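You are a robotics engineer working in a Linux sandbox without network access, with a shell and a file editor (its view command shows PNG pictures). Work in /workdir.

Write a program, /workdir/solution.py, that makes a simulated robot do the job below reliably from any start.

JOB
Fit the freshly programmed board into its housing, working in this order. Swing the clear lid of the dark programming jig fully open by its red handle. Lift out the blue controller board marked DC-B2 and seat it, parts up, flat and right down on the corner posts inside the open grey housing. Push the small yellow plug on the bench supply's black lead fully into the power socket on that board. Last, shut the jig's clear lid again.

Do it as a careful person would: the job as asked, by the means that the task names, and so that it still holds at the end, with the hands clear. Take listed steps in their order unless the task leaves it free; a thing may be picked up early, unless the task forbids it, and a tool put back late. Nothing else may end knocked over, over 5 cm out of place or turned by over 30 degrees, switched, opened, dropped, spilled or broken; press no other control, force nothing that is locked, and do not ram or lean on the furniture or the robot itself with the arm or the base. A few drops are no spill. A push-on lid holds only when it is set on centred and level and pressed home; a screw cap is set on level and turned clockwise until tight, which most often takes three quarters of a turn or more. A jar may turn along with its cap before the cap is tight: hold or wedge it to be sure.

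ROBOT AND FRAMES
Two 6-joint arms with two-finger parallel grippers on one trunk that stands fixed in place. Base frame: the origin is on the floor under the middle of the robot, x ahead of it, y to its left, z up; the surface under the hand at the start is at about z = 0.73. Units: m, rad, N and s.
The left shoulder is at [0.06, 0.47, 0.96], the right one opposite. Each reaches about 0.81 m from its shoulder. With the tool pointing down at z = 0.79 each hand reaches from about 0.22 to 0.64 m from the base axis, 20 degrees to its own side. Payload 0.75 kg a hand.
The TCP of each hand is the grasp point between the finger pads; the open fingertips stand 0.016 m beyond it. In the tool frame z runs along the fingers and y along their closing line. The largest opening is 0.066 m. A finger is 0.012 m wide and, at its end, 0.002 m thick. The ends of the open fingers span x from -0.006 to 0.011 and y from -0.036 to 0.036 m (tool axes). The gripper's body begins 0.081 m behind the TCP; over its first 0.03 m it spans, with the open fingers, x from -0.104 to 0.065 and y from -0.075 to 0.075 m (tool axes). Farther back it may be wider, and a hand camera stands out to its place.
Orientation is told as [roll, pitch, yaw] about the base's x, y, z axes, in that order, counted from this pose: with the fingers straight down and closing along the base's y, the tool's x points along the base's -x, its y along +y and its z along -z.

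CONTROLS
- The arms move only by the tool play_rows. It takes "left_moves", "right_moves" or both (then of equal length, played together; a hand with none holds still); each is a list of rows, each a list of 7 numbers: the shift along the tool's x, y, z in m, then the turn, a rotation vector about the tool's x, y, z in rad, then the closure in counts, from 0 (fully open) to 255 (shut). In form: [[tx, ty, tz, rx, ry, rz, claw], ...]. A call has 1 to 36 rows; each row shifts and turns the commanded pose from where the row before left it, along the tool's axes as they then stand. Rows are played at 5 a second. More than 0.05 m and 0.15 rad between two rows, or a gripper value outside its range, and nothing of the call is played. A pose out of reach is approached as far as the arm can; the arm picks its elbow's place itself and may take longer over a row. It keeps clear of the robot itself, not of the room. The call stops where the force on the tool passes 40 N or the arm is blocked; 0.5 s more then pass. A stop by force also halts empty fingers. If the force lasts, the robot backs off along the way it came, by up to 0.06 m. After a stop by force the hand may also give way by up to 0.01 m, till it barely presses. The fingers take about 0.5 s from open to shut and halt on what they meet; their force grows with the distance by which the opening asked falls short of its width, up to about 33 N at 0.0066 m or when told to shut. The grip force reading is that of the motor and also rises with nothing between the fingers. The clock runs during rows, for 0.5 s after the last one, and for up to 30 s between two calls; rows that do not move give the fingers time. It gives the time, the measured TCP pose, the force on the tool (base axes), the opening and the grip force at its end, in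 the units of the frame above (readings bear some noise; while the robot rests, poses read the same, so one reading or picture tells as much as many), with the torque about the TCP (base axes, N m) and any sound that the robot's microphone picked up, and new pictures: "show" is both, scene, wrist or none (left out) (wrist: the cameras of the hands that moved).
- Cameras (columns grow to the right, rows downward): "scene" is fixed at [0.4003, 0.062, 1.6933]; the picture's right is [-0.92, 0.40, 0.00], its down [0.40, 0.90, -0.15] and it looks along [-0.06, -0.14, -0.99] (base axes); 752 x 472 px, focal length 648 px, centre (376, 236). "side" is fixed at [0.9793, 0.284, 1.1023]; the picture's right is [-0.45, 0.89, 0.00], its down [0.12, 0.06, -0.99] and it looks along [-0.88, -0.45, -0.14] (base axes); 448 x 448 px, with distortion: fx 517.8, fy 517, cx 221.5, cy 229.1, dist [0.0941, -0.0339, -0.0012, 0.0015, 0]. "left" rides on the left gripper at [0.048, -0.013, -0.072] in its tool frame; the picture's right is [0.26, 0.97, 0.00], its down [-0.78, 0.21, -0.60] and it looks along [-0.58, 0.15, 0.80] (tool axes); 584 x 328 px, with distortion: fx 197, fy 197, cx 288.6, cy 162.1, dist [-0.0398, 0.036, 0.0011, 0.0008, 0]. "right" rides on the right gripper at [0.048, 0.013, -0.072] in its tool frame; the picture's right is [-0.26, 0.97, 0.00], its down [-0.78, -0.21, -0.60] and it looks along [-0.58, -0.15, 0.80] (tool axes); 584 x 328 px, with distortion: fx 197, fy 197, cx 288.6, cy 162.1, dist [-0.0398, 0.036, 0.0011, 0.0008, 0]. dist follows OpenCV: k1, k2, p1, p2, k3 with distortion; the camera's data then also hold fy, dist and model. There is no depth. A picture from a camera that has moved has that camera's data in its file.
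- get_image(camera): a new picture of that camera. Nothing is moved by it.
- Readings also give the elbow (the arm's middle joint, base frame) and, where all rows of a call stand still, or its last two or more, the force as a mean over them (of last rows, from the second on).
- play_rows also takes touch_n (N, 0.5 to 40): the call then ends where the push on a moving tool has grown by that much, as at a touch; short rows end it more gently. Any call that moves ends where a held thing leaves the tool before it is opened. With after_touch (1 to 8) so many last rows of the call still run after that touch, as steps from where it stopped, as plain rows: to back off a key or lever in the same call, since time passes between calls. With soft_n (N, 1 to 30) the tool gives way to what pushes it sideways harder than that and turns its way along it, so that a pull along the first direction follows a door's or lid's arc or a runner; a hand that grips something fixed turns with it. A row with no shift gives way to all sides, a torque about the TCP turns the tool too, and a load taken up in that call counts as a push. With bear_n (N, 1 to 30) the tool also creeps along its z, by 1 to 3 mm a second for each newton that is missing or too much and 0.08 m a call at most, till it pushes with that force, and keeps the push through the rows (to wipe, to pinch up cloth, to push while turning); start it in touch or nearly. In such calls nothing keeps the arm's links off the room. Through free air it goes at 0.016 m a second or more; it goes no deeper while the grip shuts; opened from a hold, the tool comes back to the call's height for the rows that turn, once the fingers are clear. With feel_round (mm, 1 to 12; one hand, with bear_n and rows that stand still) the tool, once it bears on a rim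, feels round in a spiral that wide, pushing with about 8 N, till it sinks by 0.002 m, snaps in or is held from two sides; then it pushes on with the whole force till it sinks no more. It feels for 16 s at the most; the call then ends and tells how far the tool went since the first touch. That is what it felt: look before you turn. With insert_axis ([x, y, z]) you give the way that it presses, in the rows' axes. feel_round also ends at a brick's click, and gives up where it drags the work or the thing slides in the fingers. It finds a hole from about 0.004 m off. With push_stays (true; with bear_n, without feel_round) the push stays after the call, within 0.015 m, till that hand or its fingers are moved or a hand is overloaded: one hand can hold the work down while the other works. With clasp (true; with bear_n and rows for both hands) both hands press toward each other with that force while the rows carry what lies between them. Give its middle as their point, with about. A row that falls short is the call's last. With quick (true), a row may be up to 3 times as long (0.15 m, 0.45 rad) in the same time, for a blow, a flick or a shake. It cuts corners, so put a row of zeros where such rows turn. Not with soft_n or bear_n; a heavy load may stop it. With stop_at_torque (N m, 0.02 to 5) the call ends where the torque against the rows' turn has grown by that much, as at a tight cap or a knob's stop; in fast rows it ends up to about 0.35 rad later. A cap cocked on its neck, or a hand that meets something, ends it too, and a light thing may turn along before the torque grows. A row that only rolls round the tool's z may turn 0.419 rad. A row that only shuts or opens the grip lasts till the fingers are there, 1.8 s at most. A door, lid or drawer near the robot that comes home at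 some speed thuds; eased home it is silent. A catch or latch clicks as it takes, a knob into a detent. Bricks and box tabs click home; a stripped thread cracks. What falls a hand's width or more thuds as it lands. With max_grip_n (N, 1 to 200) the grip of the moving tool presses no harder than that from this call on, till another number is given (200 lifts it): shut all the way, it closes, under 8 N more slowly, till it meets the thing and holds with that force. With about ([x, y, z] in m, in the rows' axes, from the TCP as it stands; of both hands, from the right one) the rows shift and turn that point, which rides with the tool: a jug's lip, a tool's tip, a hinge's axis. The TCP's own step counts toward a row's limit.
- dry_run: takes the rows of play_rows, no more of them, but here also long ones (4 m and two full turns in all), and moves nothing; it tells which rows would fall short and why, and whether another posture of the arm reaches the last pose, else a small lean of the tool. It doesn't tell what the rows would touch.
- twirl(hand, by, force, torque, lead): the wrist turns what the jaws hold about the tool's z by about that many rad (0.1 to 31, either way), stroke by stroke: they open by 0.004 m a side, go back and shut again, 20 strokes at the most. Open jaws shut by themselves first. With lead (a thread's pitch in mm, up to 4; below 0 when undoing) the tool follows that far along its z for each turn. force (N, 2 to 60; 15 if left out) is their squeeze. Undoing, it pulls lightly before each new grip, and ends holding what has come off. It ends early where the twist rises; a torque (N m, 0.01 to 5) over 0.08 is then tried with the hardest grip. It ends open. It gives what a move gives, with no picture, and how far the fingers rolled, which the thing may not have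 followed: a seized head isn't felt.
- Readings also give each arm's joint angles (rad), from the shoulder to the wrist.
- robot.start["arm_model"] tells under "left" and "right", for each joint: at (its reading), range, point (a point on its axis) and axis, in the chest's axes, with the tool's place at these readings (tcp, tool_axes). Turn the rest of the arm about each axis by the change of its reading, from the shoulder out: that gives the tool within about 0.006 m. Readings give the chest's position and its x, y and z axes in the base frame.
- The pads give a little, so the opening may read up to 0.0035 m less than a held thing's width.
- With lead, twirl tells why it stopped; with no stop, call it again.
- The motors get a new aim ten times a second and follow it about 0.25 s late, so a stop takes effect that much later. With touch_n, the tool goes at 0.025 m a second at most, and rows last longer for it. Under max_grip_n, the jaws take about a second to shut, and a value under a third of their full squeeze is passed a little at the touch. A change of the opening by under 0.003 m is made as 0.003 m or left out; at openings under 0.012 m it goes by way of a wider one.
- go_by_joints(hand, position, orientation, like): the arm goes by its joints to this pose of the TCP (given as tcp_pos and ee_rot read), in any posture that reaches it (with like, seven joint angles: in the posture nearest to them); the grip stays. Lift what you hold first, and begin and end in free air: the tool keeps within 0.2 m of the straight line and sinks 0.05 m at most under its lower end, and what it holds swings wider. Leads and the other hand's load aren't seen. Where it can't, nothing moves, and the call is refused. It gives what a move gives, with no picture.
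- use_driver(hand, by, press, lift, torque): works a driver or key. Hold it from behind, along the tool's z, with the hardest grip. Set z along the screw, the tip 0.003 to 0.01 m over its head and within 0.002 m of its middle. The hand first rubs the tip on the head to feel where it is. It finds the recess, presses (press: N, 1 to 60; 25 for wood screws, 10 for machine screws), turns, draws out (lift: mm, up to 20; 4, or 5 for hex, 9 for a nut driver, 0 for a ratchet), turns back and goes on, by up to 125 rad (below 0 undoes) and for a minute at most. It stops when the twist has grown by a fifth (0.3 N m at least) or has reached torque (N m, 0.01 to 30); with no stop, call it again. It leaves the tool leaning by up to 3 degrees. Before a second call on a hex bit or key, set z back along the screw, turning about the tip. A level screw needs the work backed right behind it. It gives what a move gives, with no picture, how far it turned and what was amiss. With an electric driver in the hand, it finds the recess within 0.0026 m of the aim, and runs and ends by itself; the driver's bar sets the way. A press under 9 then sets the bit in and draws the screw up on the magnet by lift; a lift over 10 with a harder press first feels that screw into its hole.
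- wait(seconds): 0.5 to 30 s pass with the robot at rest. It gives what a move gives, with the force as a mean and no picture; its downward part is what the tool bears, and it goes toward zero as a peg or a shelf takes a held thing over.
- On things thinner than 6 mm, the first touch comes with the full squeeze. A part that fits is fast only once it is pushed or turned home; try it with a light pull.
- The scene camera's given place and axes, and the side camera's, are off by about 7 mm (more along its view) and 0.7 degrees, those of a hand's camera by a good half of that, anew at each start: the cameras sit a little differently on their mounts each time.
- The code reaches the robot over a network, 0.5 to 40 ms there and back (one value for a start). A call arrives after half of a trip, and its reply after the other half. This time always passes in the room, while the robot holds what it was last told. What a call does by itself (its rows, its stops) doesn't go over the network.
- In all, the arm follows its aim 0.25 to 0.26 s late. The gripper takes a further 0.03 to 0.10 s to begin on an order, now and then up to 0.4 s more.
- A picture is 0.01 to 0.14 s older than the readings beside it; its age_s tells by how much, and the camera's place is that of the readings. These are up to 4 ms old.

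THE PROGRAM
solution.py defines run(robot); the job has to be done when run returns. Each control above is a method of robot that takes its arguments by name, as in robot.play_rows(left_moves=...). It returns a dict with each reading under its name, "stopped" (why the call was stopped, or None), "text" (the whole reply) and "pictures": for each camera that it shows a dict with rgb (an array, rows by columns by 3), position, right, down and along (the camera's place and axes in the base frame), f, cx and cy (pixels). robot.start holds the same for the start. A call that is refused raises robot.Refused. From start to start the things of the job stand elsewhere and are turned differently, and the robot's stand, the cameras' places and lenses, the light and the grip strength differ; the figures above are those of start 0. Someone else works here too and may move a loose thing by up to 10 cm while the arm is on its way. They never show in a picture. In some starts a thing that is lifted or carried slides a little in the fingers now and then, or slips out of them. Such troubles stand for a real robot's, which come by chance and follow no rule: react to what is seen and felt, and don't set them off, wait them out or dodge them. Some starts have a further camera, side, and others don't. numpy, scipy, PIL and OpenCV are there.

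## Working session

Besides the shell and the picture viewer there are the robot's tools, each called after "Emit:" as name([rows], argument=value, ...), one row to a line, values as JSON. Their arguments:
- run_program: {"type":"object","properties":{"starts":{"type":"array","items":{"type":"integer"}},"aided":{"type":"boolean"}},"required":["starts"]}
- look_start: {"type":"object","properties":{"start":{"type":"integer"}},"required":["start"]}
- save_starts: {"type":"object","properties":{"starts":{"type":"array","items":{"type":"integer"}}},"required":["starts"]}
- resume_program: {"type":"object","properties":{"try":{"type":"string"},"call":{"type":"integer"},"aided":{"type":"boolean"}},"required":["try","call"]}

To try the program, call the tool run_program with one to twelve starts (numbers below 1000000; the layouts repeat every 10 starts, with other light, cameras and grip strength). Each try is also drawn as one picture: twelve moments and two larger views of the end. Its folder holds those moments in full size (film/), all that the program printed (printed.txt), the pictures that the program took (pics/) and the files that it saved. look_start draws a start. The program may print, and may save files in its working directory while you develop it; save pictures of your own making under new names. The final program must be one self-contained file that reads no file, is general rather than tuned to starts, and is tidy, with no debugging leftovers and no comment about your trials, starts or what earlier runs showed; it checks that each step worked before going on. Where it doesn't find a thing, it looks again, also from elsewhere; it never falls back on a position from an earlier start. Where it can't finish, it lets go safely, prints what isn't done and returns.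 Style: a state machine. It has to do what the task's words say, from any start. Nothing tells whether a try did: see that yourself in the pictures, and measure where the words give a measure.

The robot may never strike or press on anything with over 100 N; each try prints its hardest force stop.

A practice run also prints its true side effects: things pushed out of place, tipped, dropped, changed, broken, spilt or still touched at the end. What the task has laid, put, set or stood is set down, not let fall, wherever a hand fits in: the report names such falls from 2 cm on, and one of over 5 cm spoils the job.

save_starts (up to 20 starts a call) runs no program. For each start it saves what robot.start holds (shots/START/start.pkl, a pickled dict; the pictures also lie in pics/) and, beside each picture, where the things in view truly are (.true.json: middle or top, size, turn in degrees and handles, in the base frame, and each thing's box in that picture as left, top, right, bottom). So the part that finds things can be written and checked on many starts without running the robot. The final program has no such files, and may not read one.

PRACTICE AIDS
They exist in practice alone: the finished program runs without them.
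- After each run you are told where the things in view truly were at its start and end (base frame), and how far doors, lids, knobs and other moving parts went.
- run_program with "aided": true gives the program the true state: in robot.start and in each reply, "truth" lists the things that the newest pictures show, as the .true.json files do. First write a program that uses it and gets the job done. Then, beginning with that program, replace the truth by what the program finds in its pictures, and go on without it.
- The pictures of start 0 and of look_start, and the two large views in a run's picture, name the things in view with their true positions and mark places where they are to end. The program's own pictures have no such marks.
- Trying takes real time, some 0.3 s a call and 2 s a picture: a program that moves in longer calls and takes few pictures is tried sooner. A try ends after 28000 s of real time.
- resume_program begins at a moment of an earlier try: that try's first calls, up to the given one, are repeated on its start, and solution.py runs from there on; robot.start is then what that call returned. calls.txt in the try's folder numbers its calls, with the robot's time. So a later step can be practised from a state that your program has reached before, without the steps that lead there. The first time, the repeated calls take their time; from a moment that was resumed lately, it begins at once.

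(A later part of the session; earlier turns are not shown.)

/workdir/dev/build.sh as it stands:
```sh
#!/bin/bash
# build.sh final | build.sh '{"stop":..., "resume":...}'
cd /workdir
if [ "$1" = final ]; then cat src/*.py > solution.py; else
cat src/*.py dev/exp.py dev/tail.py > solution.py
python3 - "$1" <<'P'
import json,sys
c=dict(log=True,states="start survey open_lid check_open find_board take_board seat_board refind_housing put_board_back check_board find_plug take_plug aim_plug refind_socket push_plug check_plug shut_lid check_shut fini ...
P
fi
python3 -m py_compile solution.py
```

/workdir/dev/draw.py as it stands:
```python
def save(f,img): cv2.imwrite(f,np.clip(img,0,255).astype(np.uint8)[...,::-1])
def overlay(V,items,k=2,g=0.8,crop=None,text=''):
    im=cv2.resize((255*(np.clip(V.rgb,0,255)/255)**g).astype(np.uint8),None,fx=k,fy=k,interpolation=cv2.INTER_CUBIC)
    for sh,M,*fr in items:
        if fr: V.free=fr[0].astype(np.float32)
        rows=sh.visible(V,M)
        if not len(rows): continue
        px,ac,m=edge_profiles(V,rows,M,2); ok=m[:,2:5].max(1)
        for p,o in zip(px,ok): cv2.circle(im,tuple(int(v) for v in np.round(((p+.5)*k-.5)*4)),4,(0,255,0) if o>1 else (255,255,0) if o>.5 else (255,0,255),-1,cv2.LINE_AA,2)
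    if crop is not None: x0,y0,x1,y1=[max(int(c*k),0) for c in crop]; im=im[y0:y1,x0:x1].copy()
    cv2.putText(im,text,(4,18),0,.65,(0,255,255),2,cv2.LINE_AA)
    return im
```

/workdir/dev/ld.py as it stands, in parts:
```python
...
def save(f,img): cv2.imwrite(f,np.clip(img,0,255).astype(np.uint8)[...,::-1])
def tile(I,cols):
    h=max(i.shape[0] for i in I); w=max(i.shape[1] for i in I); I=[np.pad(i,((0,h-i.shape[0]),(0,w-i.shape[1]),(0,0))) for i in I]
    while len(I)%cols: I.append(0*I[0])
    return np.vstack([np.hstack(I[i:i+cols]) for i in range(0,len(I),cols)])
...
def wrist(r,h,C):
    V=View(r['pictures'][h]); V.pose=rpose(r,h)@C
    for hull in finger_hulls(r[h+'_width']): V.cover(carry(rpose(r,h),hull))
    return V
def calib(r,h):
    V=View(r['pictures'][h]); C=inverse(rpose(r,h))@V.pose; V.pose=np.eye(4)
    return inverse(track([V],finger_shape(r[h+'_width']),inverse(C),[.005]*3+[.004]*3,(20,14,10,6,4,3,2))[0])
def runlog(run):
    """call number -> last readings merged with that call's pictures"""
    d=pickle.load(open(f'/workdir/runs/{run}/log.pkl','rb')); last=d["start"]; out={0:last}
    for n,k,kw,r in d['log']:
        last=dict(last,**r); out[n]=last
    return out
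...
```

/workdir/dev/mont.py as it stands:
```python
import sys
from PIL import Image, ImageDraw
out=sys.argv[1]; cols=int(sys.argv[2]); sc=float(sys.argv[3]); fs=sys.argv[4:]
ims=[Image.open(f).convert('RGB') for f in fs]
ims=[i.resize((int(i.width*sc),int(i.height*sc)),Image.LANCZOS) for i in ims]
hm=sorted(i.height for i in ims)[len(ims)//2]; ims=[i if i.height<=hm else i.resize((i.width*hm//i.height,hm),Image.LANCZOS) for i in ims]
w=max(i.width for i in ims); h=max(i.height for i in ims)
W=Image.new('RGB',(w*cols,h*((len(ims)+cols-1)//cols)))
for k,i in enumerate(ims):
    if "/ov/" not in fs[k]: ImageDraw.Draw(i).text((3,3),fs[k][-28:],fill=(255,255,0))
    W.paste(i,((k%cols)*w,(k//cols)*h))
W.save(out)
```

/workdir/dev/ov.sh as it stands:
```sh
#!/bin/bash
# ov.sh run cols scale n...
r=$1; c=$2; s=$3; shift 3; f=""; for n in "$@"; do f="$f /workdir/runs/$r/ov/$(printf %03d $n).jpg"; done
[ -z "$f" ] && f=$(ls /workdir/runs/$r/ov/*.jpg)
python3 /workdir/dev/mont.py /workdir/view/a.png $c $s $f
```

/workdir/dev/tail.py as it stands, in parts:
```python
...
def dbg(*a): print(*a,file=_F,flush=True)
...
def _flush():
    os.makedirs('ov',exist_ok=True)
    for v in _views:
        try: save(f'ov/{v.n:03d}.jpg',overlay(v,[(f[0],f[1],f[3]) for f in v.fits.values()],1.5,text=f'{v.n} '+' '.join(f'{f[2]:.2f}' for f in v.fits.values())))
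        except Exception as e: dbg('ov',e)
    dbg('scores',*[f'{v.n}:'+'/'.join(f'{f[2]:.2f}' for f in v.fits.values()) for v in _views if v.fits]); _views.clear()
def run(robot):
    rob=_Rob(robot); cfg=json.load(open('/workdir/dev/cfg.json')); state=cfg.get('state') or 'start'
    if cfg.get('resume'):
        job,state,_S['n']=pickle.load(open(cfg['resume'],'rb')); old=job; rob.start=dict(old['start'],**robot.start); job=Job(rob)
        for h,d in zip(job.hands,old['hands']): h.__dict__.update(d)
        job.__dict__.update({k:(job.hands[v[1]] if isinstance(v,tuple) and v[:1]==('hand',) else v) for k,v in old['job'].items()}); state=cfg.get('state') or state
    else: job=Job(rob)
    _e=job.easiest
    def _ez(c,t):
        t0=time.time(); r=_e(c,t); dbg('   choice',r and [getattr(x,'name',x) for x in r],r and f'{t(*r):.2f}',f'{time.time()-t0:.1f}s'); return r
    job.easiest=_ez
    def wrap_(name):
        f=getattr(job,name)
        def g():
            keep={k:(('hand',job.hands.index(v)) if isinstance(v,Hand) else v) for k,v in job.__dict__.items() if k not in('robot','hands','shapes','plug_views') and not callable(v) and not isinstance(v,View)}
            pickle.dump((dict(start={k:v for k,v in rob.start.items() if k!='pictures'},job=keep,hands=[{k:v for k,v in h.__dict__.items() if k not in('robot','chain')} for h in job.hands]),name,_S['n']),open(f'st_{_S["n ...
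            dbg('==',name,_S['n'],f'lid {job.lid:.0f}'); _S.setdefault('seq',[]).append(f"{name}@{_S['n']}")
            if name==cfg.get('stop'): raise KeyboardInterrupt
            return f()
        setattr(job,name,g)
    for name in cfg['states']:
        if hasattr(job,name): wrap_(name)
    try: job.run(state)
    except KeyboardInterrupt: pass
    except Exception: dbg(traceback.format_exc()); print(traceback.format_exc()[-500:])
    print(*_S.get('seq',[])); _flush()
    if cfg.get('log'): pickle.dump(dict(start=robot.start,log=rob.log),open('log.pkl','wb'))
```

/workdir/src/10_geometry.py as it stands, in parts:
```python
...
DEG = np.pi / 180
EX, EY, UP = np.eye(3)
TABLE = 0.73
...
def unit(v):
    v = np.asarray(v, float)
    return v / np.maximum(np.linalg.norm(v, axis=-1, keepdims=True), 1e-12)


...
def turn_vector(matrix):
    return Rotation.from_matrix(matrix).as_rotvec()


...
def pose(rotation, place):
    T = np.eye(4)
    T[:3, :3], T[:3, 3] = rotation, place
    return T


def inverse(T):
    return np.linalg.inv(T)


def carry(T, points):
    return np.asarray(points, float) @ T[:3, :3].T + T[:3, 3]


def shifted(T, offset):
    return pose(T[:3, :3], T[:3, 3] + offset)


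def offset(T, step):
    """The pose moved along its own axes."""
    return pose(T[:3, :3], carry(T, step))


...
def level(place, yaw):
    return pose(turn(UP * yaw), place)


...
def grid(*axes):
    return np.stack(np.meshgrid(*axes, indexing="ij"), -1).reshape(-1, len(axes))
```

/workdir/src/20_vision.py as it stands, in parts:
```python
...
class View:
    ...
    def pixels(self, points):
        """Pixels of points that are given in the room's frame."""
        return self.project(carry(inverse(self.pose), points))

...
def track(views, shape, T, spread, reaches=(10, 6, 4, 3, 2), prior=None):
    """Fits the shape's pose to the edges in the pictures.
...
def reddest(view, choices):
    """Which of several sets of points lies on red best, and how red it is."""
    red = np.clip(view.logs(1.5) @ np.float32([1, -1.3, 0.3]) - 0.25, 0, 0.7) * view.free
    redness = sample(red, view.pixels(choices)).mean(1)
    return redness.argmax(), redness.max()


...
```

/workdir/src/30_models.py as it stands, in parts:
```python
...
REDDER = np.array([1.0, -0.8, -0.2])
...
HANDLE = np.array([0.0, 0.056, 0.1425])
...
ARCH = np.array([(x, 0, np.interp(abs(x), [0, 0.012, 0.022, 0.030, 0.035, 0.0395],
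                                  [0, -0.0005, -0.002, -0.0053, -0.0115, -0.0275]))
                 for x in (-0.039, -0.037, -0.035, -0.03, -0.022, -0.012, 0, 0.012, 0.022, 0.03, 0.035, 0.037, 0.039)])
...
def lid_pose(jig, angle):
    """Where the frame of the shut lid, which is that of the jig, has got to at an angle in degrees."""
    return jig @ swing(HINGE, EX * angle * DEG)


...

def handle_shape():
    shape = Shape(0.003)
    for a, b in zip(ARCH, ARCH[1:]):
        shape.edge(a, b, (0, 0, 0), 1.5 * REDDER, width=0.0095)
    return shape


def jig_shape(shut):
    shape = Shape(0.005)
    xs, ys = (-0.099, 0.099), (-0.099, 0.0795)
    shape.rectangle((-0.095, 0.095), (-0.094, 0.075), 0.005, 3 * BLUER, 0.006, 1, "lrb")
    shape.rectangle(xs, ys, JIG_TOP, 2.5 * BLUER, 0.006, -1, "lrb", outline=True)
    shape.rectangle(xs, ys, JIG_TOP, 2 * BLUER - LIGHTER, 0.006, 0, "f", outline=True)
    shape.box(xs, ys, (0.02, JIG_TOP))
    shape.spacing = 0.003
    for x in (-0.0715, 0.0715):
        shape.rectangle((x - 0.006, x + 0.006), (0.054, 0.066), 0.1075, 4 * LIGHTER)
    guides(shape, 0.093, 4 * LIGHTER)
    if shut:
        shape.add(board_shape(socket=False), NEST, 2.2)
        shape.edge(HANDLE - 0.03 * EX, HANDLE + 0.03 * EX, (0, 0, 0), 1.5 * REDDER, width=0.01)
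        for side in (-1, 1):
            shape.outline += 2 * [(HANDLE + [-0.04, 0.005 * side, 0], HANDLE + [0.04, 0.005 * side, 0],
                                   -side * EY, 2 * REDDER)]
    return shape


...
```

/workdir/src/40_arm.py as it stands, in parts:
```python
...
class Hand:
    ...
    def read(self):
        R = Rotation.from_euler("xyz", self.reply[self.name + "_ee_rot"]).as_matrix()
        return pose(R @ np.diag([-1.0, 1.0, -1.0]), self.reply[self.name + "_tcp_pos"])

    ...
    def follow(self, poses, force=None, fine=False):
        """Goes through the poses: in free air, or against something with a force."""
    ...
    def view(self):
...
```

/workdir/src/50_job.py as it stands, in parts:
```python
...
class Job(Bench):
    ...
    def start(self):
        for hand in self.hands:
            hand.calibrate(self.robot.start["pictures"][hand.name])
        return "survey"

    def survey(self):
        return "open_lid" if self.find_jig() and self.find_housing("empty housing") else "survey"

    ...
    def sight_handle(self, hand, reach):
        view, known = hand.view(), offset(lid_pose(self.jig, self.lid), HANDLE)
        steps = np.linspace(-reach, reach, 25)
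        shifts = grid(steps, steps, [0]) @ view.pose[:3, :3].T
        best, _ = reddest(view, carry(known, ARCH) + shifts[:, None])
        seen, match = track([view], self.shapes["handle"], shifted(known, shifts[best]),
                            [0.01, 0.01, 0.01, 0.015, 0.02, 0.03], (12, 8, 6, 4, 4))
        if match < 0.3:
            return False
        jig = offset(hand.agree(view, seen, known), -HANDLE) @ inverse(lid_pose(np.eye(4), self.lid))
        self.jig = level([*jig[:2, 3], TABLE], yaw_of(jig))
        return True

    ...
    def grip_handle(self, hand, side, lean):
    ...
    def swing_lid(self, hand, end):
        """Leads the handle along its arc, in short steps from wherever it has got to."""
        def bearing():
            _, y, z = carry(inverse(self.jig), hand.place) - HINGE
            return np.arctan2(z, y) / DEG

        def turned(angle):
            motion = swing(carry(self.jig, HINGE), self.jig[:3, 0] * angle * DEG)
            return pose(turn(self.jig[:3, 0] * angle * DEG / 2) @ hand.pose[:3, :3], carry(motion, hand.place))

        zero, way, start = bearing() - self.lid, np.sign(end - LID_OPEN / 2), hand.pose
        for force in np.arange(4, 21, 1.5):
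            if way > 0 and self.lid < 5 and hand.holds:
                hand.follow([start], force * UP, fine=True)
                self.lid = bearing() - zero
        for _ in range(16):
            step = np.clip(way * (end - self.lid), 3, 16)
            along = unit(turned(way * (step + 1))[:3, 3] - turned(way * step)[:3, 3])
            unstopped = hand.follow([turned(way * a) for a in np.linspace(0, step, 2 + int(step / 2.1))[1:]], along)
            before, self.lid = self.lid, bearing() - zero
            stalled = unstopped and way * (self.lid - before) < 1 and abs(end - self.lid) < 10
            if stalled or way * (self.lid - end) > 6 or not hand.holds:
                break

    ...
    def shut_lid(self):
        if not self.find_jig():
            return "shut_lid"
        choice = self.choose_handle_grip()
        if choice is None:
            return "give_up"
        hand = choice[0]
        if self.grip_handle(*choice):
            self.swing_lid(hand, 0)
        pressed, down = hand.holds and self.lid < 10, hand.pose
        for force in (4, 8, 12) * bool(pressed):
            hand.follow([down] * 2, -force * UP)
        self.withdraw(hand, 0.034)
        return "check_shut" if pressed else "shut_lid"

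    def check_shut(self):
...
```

```bash
cd /workdir
cat > dev/d.sh <<'P'
#!/bin/bash
# d.sh run [from-regex] [to-regex] [cols] : short dbg
sed -n "/${2:-.}/,/${3:-^scores}/p" /workdir/runs/$1/dbg.txt | sed 's/np.float64//g; s/\[ */[/g; s/  */ /g; s/-0\. /0 /g; s/\([0-9]\)\. /\1 /g; s/\([0-9]\)\.\]/\1]/g' | awk '/^ T /{n=split(substr($0,4),a," \\| "); o=""; for(i=1;i<=n;i++){k=substr(a[i],1,3); if(L[k]!=a[i]){o=o" | "a[i]; L[k]=a[i]}}; if(o!="")print " T"o; next} /grip \(0.066,\)/{next} {print}' | cut -c1-${4:-130}
P
dev/d.sh 019_start0 . '== seat_board 89'
```

```text
== exp 0 lid 0
1 l at [309.2 361.4 1073.4] miss [0.8 -1.4 -3.4] 1.2 w65.9
 [-0.4, 0.7, -1.0]
right_torque: [0.04, -0.12, -0.03]
right_width: 0.0659
right_grip_force: 0.0
right_joint angles: [1.04, 0.141, 0.0, 1.302, 0.002, 1.709, 1.04]
right_elbow: [0.1109, -0.382, 1.2491]
 [567.8 425.5 1081.5] [566.9 425.3 1087.8]
h: 0.0659
right_grip_force: 0.1
right_joint angles: [1.04, 0.141, 0.0, 1.302, 0.003, 1.709, 1.04]
right_elbow: [0.1109, -0.382, 1.2491]
left joints allow a turn about the tool's z of: [2.967, -3.142]
 [567.9 425.5 1081.9]
5 l at [308.7 360.1 1067.7] miss [1.3 -0.1 2.3] 0.8 w65.9
== start 5 lid 0
== survey 5 lid 0
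6 r at [309.1 -361.6 1073.1] miss [0.9 1.6 -3.1] 1.0 w65.9
 T | brd 484,39,823 y-135 t0 | lid -0.0 | plg 441,-170,748 y-67 t0
== open_lid 8 lid 0
 choice ['right', 1, 42] 0.13 0.3s
 choice [-110, 60] 6.55 0.2s
9 l at [438.8 82.5 915.1] miss [2.6 -1.9 14.9] 1.9 w65.9
 T | hou 375,-120,746 y-135 t0 | jig 491,32,788 y-135 t0
 agree l [490.3 30.6 730 ] y44.3 t0.0 twist [2.9 -1.7 -3 ] shift [7.3 -10.3 -4.7]
11 l grip (0,) w0.0 25.7
12 l at [439.5 148.5 870.5] miss [-0.2 0.2 4.9] 0.4 w0.0
13 l at [458.8 101.9 818.5] miss [1.9 -0.6 4.9] 1.1 w0.0
14 l at [460.3 101.1 824.2] miss [0.4 0.2 -0.8] 0.4 w0.0
15 l at [461.9 100.4 818.3] miss [-1.2 0.9 -6.9] 0.8 F[0 0 -1] read [-9.2 3.6 13.7] w0.0
16 l at [461.6 100.5 817.9] miss [0.3 -0.1 0.4] 1.0 F[0 0 -8] read [1.5 -0.3 17.1] w0.0
17 r at [399.3 24 952.4] miss [3.6 -0.5 8.2] 0.8 w65.9
18 r grip (0.034,) w34.0 0.0
 agree r [451.1 70.6 872.5] y44.3 t0.0 twist [0.1 0.1 -1.5] shift [9.8 -5.2 8.1]
20 r at [418.3 42.2 915.1] miss [1.6 -2.1 1.5] 0.3 w34.0
 agree r [451.1 70.6 872.5] y44.3 t0.0 twist [0.3 0.1 -2.8] shift [10.6 -4.2 3.1]
22 r at [428.8 48.4 894.1] miss [-0.5 0 0.4] 0.2 w34.0
 agree r [451.1 70.6 872.5] y44.3 t0.0 twist [0.3 0 -2.5] shift [13 -2.1 9.2]
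24 r at [437 56.7 873.8] miss [-0.2 -0.1 -1.3] 0.4 w34.0
25 r grip (0,) w6.4 33.2
26 r at [437.3 56.7 874.2] miss [0.1 -0.1 -0.4] 0.1 F[0 0 4] read [4.1 6.8 -12.4] w6.4
27 r at [437.4 56.7 874.5] miss [0 -0.1 -0.7] 0.2 F[0 0 5.5] read [-2.1 -3.3 -15.3] w6.4
28 r at [437.6 56.8 875 ] miss [-0.2 -0.2 -1.2] 0.2 F[0 0 7] read [-2 0.9 -13.8] w6.4
29 r at [437.7 56.8 875.2] miss [-0.3 -0.2 -1.4] 0.4 F[0 0 8.5] read [-1.5 -3.2 -17 ] w6.4
30 r at [438.2 57.5 876.4] miss [-0.8 -0.9 -2.6] 0.8 F[0 0 10] read [-3.7 -2.3 -17.6] w6.4
31 r at [439.5 58.2 880.6] miss [-2.1 -1.6 -6.8] 1.7 F[0 0 11.5] read [-5 -7.3 -17.9] w6.4
32 r at [440.5 59.2 882.7] miss [-3.1 -2.6 -8.9] 2.1 F[0 0 13] read [-2.8 -7.3 -19.3] w6.4
33 r at [441.9 60 885.3] miss [-4.5 -3.4 -11.5] 2.6 F[0 0 14.5] read [-2.7 -5.8 -21.6] w6.7
34 r at [443.1 61.1 888.2] miss [-5.7 -4.5 -14.4] 2.8 F[0 0 16] read [0.1 -2.4 -22 ] w7.0
35 r at [449.2 52.7 912.4] miss [6.5 -4.5 11.3] 2.8 F[0.4 -0.4 0.8] read [6.6 17.9 -12 ] w6.9
36 r at [461.7 39.9 939.1] miss [4.5 -4.6 5.1] 2.8 F[0.5 -0.5 0.7] read [5.8 16.6 -9.9] w7.0
37 r at [478.8 22.6 962.2] miss [4.5 -4.8 2.7] 2.8 F[0.6 -0.6 0.5] read [1.1 11.4 -9.3] w7.1
38 r at [501.5 -1 981 ] miss [2.7 -2.4 -0.6] 2.5 F[0.7 -0.7 0.3] read [-17.7 -4.6 0 ] w7.8
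39 r at [526.5 -26.3 990 ] miss [3.1 -3.5 -0.6] 1.7 F[0.7 -0.7 0.1] read [-9.6 1.2 3.8] w8.5
40 r at [552.9 -52.9 989.9] miss [2.5 -3 -1.6] 1.7 F[0.7 -0.7 -0.2] read [-20.3 -4.7 2.7] w9.2
41 r at [564.2 -64.4 986.4] miss [5.3 -5.5 -2.2] 1.3 F[0.7 -0.7 -0.3] read [-26.6 -4.8 4.5] w9.2
42 r at [564.5 -64.7 986.2] miss [5 -5.2 -2.1] 1.1 F[0.7 -0.7 -0.3] read [-24 -4.5 5.2] w8.8
44 r grip (0.034,) w33.6 0.0
45 r at [562.5 -121.5 1021.7] miss [-1 0.2 4.7] 0.7 w33.6
46 l grip (0,) w0.0 25.3
47 l at [441.8 148.6 870.8] miss [-0.9 -0.2 -4 ] 0.5 w0.0
== check_open 47 lid 92
48 l at [306 360.4 1073.9] miss [4 -0.4 -3.9] 0.9 w0.0
50 r at [309.6 -362.4 1074.3] miss [0.4 2.4 -4.3] 1.8 w33.6
 T | brd 484,41,824 y-136 t0 | lid 94.3
== take_board 53 lid 94
 choice ['left', -90, 33, 0] 0.38 0.3s
54 l at [491.4 72.3 903.8] miss [2.4 -0.2 5.8] 0.9 w65.9
 T | jig 491,34,788 y-136 t0
 agree l [490.6 31.9 730 ] y43.5 t0.0 twist [3.3 -2.2 -2.6] shift [6.2 -12.4 -4.9]
56 l grip (0.025,) w25.2 0.1
57 l at [509.9 53.1 866.5] miss [0.8 0.8 7.4] 0.6 w25.2
58 l at [511 55.3 875.5] miss [-0.3 -1.4 -1.6] 0.2 w25.2
59 l grip (0.025,) w25.2 0.1
60 l at [514.5 56.4 856.7] miss [-0.9 0.9 -3.9] 0.4 w25.2
61 l at [514.1 57 853.2] miss [-0.5 0.3 -0.4] 0.2 w25.2
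62 l grip (0.025,) w25.2 0.1
63 l at [514.1 57.4 839 ] miss [-0.5 0.3 -0.3] 0.3 w25.2
64 l grip (0.025,) w25.2 0.0
65 l grip (0,) w12.9 32.8
 ! 66 play_rows stopped in row 9 (left hand): the held thing left the tool; the commanded pose is now the measured one []
66 l at [511.9 57.7 864.5] miss [1.6 -0.4 4 ] 0.2 w0.0
== seat_board 66 lid 94
68 l grip (0.026,) w26.0 0.0
69 l at [492.6 76.4 943.2] miss [-2.1 2.2 -14.1] 1.7 w26.0
== find_board 69 lid 94
70 l at [306.8 361.8 1080.6] miss [3.2 -1.8 -10.6] 3.0 w26.0
 T | brd 482,45,828 y-138 t5
== take_board 74 lid 94
 choice ['left', -90, 33, 0] 0.42 0.3s
75 l at [491.6 72.7 917 ] miss [1.8 2.2 -7.7] 0.9 w65.9
 agree l [490.7 31.9 730 ] y43.5 t0.0 twist [3 -2.8 0.4] shift [5.9 -14.5 -7.1]
77 l grip (0.025,) w25.3 0.0
78 l at [510.6 51 876.3] miss [0.2 2.3 -1.3] 0.1 w25.3
79 l grip (0.025,) w25.3 0.1
80 l at [512.6 56 857.4] miss [-0.1 -0.1 -3.2] 0.5 w25.3
81 l at [512.8 55.9 855.1] miss [-0.3 0 -0.9] 0.4 w25.3
82 l grip (0.025,) w25.3 0.1
83 l at [512.7 56.4 838.9] miss [-0.2 0.2 1.4] 0.1 w25.3
84 l at [511.7 56.8 839.3] miss [0.8 -0.2 1 ] 0.3 w25.3
85 l at [513.4 56 842 ] miss [-0.9 0.6 -1.7] 0.3 w25.3
86 l at [511.9 56.8 840 ] miss [0.6 -0.2 0.3] 0.3 w25.3
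 T | brd 482,46,828 y-139 t6
87 l grip (0.025,) w25.3 0.0
88 l grip (0,) w12.9 32.9
89 l at [510.5 57.3 863.5] miss [1.5 -1.1 6.1] 0.4 w12.9
== seat_board 89 lid 94
 T | brd 480,47,852 y-139 t6
91 l at [510.9 57 864.2] miss [-0.4 0.3 -0.7] 0.1 w12.9
92 l at [379.6 -85.3 861.7] miss [-1 -1.4 0.9] 0.7 w12.9
93 l at [379 -86.6 830.8] miss [-0.4 -0.1 0.8] 0.3 w12.9
 T | brd 349,-99,822 y-139 t1
 agree l [379.7 -130.2 730 ] y44.3 t0.0 twist [2.6 -3.1 -2.8] shift [0.3 -16.2 -0.1]
95 l at [386.5 -93.8 807.2] miss [-1.1 0.2 -0.5] 0.3 w12.9
 T | brd 363,-106,791 y-135 t1
 agree l [379.7 -130.2 730 ] y44.3 t0.0 twist [2.5 -3 -2.9] shift [0.5 -16.6 0.3]
97 l at [400.2 -107.6 789.1] miss [-0.4 0 0.7] 0.2 w12.9
 T | brd 376,-119,773 y-135 t1
 agree l [379.7 -130.2 730 ] y44.3 t0.0 twist [2.5 -2.8 -3 ] shift [1.7 -16.8 -1.1]
99 l at [399.6 -107.4 773.2] miss [0.3 -0.4 -0.6] 0.2 w12.9
 T | brd 375,-119,758 y-135 t1
 agree l [379.7 -130.2 730 ] y44.3 t0.0 twist [2.9 -2.5 -3 ] shift [0.6 -17.3 -0.9]
101 l at [399.7 -107.6 769.5] miss [-0.2 0.2 0.3] 0.2 w12.9
 T | brd 376,-119,754 y-135 t2
 agree l [379.7 -130.2 730 ] y44.3 t0.0 twist [3.2 -2.3 -3 ] shift [1.4 -18.1 -0.7]
103 l at [398.9 -105.7 764.9] miss [0.5 -1.1 5.3] 0.5 w12.9
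104 l at [399.3 -105.5 768.3] miss [0.1 -1.3 1.9] 0.3 w12.9
105 l at [399.7 -106.3 770 ] miss [-0.3 -0.5 0.2] 0.2 w12.9
106 l at [399.4 -107 763.8] miss [0 0.2 -3.6] 0.2 F[0 0 -0.5] read [-7.4 15.9 7.4] w12.9
108 l grip (0.025,) w24.9 0.1
109 l at [377.7 -84.9 828.8] miss [-1 1.6 -2.8] 0.4 w24.9
== check_board 109 lid 94
110 l at [354.5 -108.2 837.9] miss [1.8 1.7 -3.7] 0.5 w24.9
 T | brd 375,-120,747 y-136 t0 | hou 374,-119,746 y-136 t0
 agree l [379.7 -130.2 730 ] y44.3 t0.0 twist [2.4 -2.2 -1.9] shift [5.3 -14.1 -1.3]
113 l at [348.6 -119.7 835.1] miss [-0.1 1.1 -0.9] 0.5 w65.5
 agree l [379.7 -130.2 730 ] y44.3 t0.0 twist [2.5 -2.4 -1.2] shift [6 -13.9 0.8]
== find_plug 114 lid 94
115 l at [305.2 358.8 1072.6] miss [4.8 1.2 -2.6] 2.1 w65.5
== take_plug 116 lid 94
117 r at [431.6 -191.3 846.3] miss [4.8 -0.4 7.8] 1.5 w65.7
119 r at [440.2 -166.1 836.1] miss [0.1 -0.7 1.5] 0.4 w65.7
 surroundings 20200
 choice [(-62.355706697621656), 5] 0.03 0.0s
121 r grip (0.026,) w25.6 0.1
122 r at [453.2 -165.8 831.4] miss [0.6 -0.8 2.5] 0.5 w25.6
124 r at [451.8 -170.7 803 ] miss [-0.6 1 0.9] 0.3 w25.6
126 r at [452.8 -171.2 781.8] miss [0.1 -1.2 -0.7] 0.3 w25.6
128 r at [452.4 -173.9 759 ] miss [1.1 0.3 0.2] 0.4 w25.6
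129 r at [453.3 -173.9 758.4] miss [0.2 0.3 0.8] 0.4 w25.6
130 r grip (0,) w12.2 33.7
131 r at [453.8 -174.2 812.8] miss [-0.3 -0.1 0.5] 0.1 w12.2
 T | plg 441,-171,802 y-66 t0
== aim_plug 132 lid 94
 choice [-10] 0.00 0.0s
133 r at [403.6 -110.4 818.3] miss [0.2 -0.5 -2.7] 0.3 w12.2
 T | plg 389,-109,808 y-14 t1
 agree r [379.7 -130.2 743 ] y44.3 t0.0 twist [-0.7 -2 -1.1] shift [3.9 -12.1 -0.2]
135 r at [404.4 -110.5 793.1] miss [-0.6 -0.3 1.5] 0.4 w12.2
 T | plg 399,-99,786 y-15 t2
 agree r [379.7 -130.2 743 ] y44.3 t0.0 twist [-0.6 -1.5 -1.1] shift [4.9 -11.8 0.7]
137 r at [403.1 -110.6 784.5] miss [0.7 0.3 0.8] 0.5 w12.2
 T | plg 397,-100,776 y-14 t1
 agree r [379.7 -130.2 743 ] y44.3 t0.0 twist [-0.7 -1.5 -1.1] shift [4.9 -11.7 0.3]
139 r at [403.9 -109.3 786.7] miss [-0.1 -1 -2 ] 0.3 w12.2
140 r at [403.3 -112.1 784.2] miss [0.5 1.8 0.5] 0.5 w12.2
141 r at [403.7 -109.9 784.4] miss [0.1 -0.4 0.3] 0.2 w12.2
142 r at [404.2 -109 780.3] miss [-0.4 -1.3 -3.6] 0.4 F[0 0 -0.5] read [0.8 1.5 9.4] w12.2
 T | brd 376,-118,747 y-135 t0 | plg 398,-98,773 y-15 t2
 agree r [379.7 -130.2 743 ] y44.3 t0.0 twist [-0.7 -1.3 -1.5] shift [4.1 -13.3 0.3]
touch [-0.6 0.1 0 ] [0.2 -0.1 -0.4] 1.176538970581127
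== push_plug 143 lid 94
144 r at [403.8 -110.4 779.9] miss [-0.4 -0.2 -0.6] 0.2 F[0.3 0.3 -4 ] read [5.9 6.8 14.9] w12.2
 ! 145 play_rows None [('heard', 'snap')]
145 r at [403.1 -110.8 779 ] miss [0.3 0.2 0.3] 0.4 F[0.2 0.3 -6 ] read [2.3 -0.2 15.3] w12.2
148 r grip (0.026,) w26.2 0.1
149 r at [394.9 -110.5 849.1] miss [-0.8 0.8 0.1] 0.2 w26.2
== check_plug 149 lid 94
 T | brd 376,-117,747 y-135 t0 | hou 375,-119,746 y-136 t0 | plg 398,-98,772 y-14 t0
 agree r [379.7 -130.2 730 ] y44.3 t0.0 twist [-0.9 -0.5 -1.7] shift [6.9 -13.3 -0.1]
check [1.8 0 -0.1 1.6 0 -0.9 1.8 0.3 1.2 1.6 0.3 0.5] 0.8511856392320607 [0.2 1.8 0.8] 2.1432574540699227
== shut_lid 151 lid 94
152 r at [308.2 -362.9 1071 ] miss [1.8 2.9 -1 ] 0.9 w65.9
 choice ['right', 1, 42] 0.07 0.3s
154 r at [573.9 -160.8 1005 ] miss [2.8 -0.2 6.7] 1.6 w65.9
155 r grip (0.034,) w34.0 0.0
 agree r [573.7 -55.4 976.1] y43.5 t94.0 twist [-1.6 0.3 -1.6] shift [0.4 -3.4 -1.4]
157 r at [568.2 -111.9 992.5] miss [-0.3 -3.2 1.5] 0.2 w34.0
 agree r [573.7 -55.4 976.1] y43.5 t94.0 twist [-1.7 0.5 -1.3] shift [6.7 0.7 -1.9]
159 r at [562.6 -92.3 984.4] miss [1 0.2 0.7] 0.3 w34.0
 agree r [573.7 -55.4 976.1] y43.5 t94.0 twist [-2 0.9 -0.9] shift [10.8 6.8 -5 ]
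161 r at [559.1 -69.9 976.5] miss [0.1 0.8 -0.4] 0.1 w34.0
162 r grip (0,) w16.0 33.0
163 r at [525.5 -34 986.9] miss [4.6 -4.7 -0.1] 1.6 F[-0.7 0.7 0 ] read [18.5 10.7 -2.7] w12.6
164 r at [494.7 -2.2 977.8] miss [3.5 -3.1 1.1] 0.9 F[-0.6 0.7 -0.3] read [20.4 14.3 -3.6] w10.8
165 r at [469.4 23.8 957.3] miss [0.9 -0.3 0.6] 0.2 F[-0.5 0.6 -0.6] read [5.6 1.1 3.5] w9.9
166 r at [450.4 43 930.4] miss [-0.5 1.4 -2.2] 0.7 F[-0.4 0.4 -0.8] read [4.4 -1.5 5.7] w9.7
167 r at [436.6 56.6 897.8] miss [0.1 0.8 -2.9] 1.2 F[-0.2 0.3 -0.9] read [3.1 1.8 6.3] w9.7
168 r at [432 61.4 882.2] miss [-1.1 1.2 -11.9] 0.9 F[-0.1 0.1 -1 ] read [-7.4 -11.5 14 ] w9.7
169 r at [430.8 62 879.6] miss [-0.7 1.4 -9.1] 0.5 F[-0.1 0.1 -1 ] read [-8.5 -15.8 12.2] w9.7
 ! 170 play_rows None [('heard', 'click')]
170 r at [430.5 62.4 879.1] miss [-1.1 1.1 -8.5] 0.5 F[-0.1 0.1 -1 ] read [-2.8 -6 13.4] w9.7
171 r at [430.2 62.2 878.6] miss [0.3 0.2 0.5] 0.4 F[0 0 -4] read [1.4 2.2 7.8] w9.7
172 r at [429.8 62.2 878.2] miss [0.7 0.2 0.9] 0.6 F[0 0 -8] read [3.8 4.8 11.5] w9.7
173 r at [429.8 62.1 877.7] miss [0.7 0.3 1.4] 0.7 F[0 0 -12] read [8.1 10.4 17.5] w9.7
175 r grip (0.034,) w33.7 0.0
176 r at [404.2 36.3 942.1] miss [-1.4 -1 -5.3] 0.7 w33.7
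== check_shut 176 lid 3
177 r at [309.2 -362.8 1072.1] miss [0.8 2.8 -2.1] 1.5 w33.7
 T | lid -0.0
== finish 179 lid 0
scores 5:0.00/0.00/0.00 5:0.87/0.87/0.87 7:0.91 8:0.91 10:0.91/0.91/0.91 10:0.69 19:0.87 21:0.61 23:0.52 52:0.84 53:0.91 55:0.88/0
```

```bash
cd /workdir
dev/ov.sh 019_start0 3 0.5 19 21 23 156 158 160
```

```text
(no output)
```

View /workdir/view/a.png

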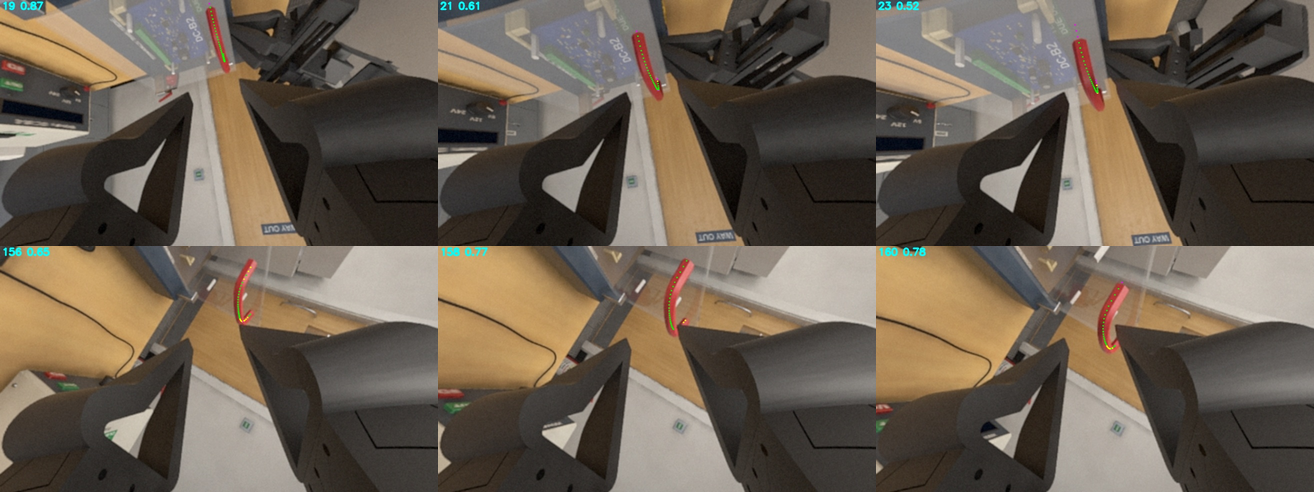

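```bash
cd /workdir; python3 - <<'P'
def cut(f,a,b,new):
    s=open(f).read(); i=s.index(a); j=s.index(b,i); open(f,'w').write(s[:i]+new+s[j:])
cut('src/30_models.py','def handle_shape','def jig_shape','''class HandleShape(Shape):
    """The red arch as a string of beads, whose outline depends on the view."""

    RADIUS = 0.0048

    def __init__(self):
        super().__init__()
        self.beads = np.vstack([np.linspace(a, b, int(np.linalg.norm(b - a) / 0.0015) + 1, endpoint=False)
                                for a, b in zip(ARCH, ARCH[1:])])

    def visible(self, view, M):
        eye, angles = inverse(M)[:3, 3], np.arange(24)[:, None, None] * np.pi / 12
        sight = unit(self.beads - eye)
        side = unit(np.cross(sight, EY))
        out = np.cos(angles) * side + np.sin(angles) * np.cross(sight, side)
        points, along = (self.beads + self.RADIUS * out).reshape(-1, 3), np.cross(sight, out).reshape(-1, 3)
        gaps = np.linalg.norm(np.cross(unit(points - eye)[:, None], self.beads - eye), axis=2)
        rim = (gaps.min(1) > 0.99 * self.RADIUS) & (points[:, 2] > ARCH[0, 2] + 0.003)
        self.rows = [[*point, *tangent, *-normal, 0, 0, 0, *(2 * REDDER), 0]
                     for point, tangent, normal in zip(points[rim], along[rim], out.reshape(-1, 3)[rim])]
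        return super().visible(view, M)


''')
s=open('src/50_job.py').read().replace('handle_shape()','HandleShape()'); open('src/50_job.py','w').write(s)
P
cat > dev/h1.py <<'P'
exec(open('/workdir/dev/ld.py').read())
np.set_printoptions(precision=1)
L=runlog('019_start0'); C={h:calib(L[0],h) for h in('left','right')}
jig=level([.484,.039,TABLE],45*DEG); sh=HandleShape(); I=[]
for n,h,lid in((10,'left',0),(19,'right',0),(21,'right',0),(23,'right',0),(156,'right',95),(158,'right',95),(160,'right',95),(55,'left',95)):
    V=wrist(L[n],h,C[h]); known=offset(lid_pose(jig,lid),HANDLE)
    steps=np.linspace(-.03,.03,25); shifts=grid(steps,steps,[0])@V.pose[:3,:3].T
    b,_=reddest(V,carry(known,ARCH)+shifts[:,None])
    T,m=track([V],sh,shifted(known,shifts[b]),[.01,.01,.01,.03,.03,.05],(12,8,6,4,3,2),prior=known)
    print(n,'%.2f'%m,(known[:3,3]-T[:3,3])*1e3,turn_vector(known[:3,:3]@T[:3,:3].T)/DEG)
    im=overlay(V,[(sh,inverse(V.pose)@T,V.free>0)],3,text=''); c=(V.pixels(T[:3,3])*3).astype(int)
    im=np.pad(im,((300,300),(300,300),(0,0))); I.append(im[c[1]+120:c[1]+480,c[0]+150:c[0]+450])
save('view/a.png',tile(I,4))
P
python3 dev/h1.py
```

```text
10 0.85 [ 2.8 -0.7 -7. ] [ 0.9 -0.7 -3.4]
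19 0.97 [-0.3 -2.8  1.9] [ 0.3  0.5 -1.5]
21 0.94 [-0.3 -1.7 -0.7] [ 0.1  0.8 -1.7]
23 0.88 [ 0.7 -0.7 -0.2] [-0.5 -0.1 -2. ]
156 0.93 [-0.5 -1.7 -3. ] [-1.9  1.5  0.3]
158 0.90 [ 0.2 -0.1 -2.7] [-1.9  1.   0.5]
160 0.84 [-1.9 -2.9 -2.2] [-2.2  2.3  1.4]
55 0.00 [ 0.  0. -0.] [-0. -0.  0.]
```

View /workdir/view/a.png

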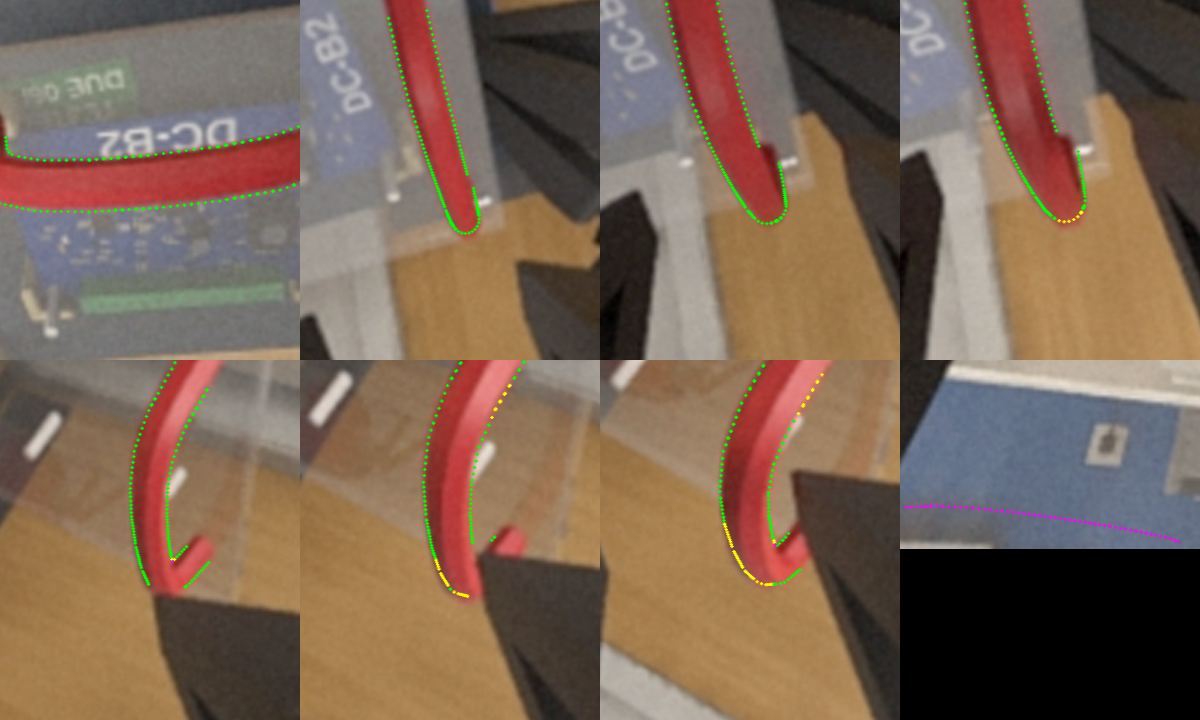

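```bash
cd /workdir; python3 - <<'P'
def sub(f,a,b):
    s=open(f).read(); assert s.count(a)==1,(f,a,s.count(a)); open(f,'w').write(s.replace(a,b))
j='src/50_job.py'
sub(j,'''                            [0.01, 0.01, 0.01, 0.015, 0.02, 0.03], (12, 8, 6, 4, 4))
        if match < 0.3:''','''                            [0.01, 0.01, 0.01, 0.02, 0.02, 0.04], (12, 8, 6, 4, 3, 2))
        if match < 0.45:''')
sub(j,'''        hand = choice[0]
        if self.grip_handle(*choice):
            self.swing_lid(hand, 0)
        pressed, down = hand.holds and self.lid < 10, hand.pose
        for force in (4, 8, 12) * bool(pressed):
            hand.follow([down] * 2, -force * UP)
''','''        hand = choice[0]
        hand.heard = ""
        if self.grip_handle(*choice):
            self.swing_lid(hand, 0)
        pressed, down = hand.holds and self.lid < 10, hand.pose
        for force in (4, 8, 12, 16, 20):
            if pressed and "click" not in hand.heard:
                hand.follow([down] * 2, -force * UP)
''')
sub(j,'way > 0 and self.lid < 5 and','way > 0 and self.lid < 4.5 and')
sub('dev/tail.py',"    print(*_S.get('seq',[])); _flush()","""    try:
        rob.get_image(camera='scene'); T=_S['truth']; b,p,h=(T[k] for k in('controller board','supply lead plug','controller housing'))
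        B=level(np.array(b['centre']),(b['yaw']+180)*DEG); H=level(np.array(h['centre']),h['yaw']*DEG)
        dbg('END board',carry(inverse(H),b['centre'])*1e3,'t',b['tilt'],'plug',(carry(inverse(B),p['centre'])-[.03,-.002,0])*1e3,'t',p['tilt'],'done',job.done,f"{time.time()-_S['t0']:.0f}s")
    except Exception as e: dbg('END ?',e)
    dbg('SEQ',*_S.get('seq',[])); _flush()""")
P
cat > dev/exp.py <<'P'

_sur = surroundings
def surroundings(views):
    p = _sur(views); pickle.dump(p, open(f'sur_{_S["n"]}.pkl', 'wb')); dbg('   surroundings', len(p)); return p
P
cat > dev/s.sh <<'P'
#!/bin/bash
# s.sh prefix : summary of all runs with that number
for d in /workdir/runs/$1_*; do echo "## $(basename $d)"; grep '^SEQ' $d/dbg.txt | sed 's/SEQ start@0 survey@0 //; s/_lid/L/g; s/_board/B/g; s/_plug/P/g; s/check/ck/g'; grep '^END\|Error' $d/dbg.txt | sed 's/  */ /g'; grep '^  !' $d/dbg.txt | sed "s/  ! //; s/play_rows //; s/None \[('heard', //; s/)\]//; s/stopped in row [0-9]* //; s/; the commanded.*//; s/the force on the tool passed its limit at //; s/(the readings.*//" | tr '\n' ';' | cut -c1-400; echo; done
P
chmod +x dev/s.sh; dev/build.sh
```

```text
(no output)
```

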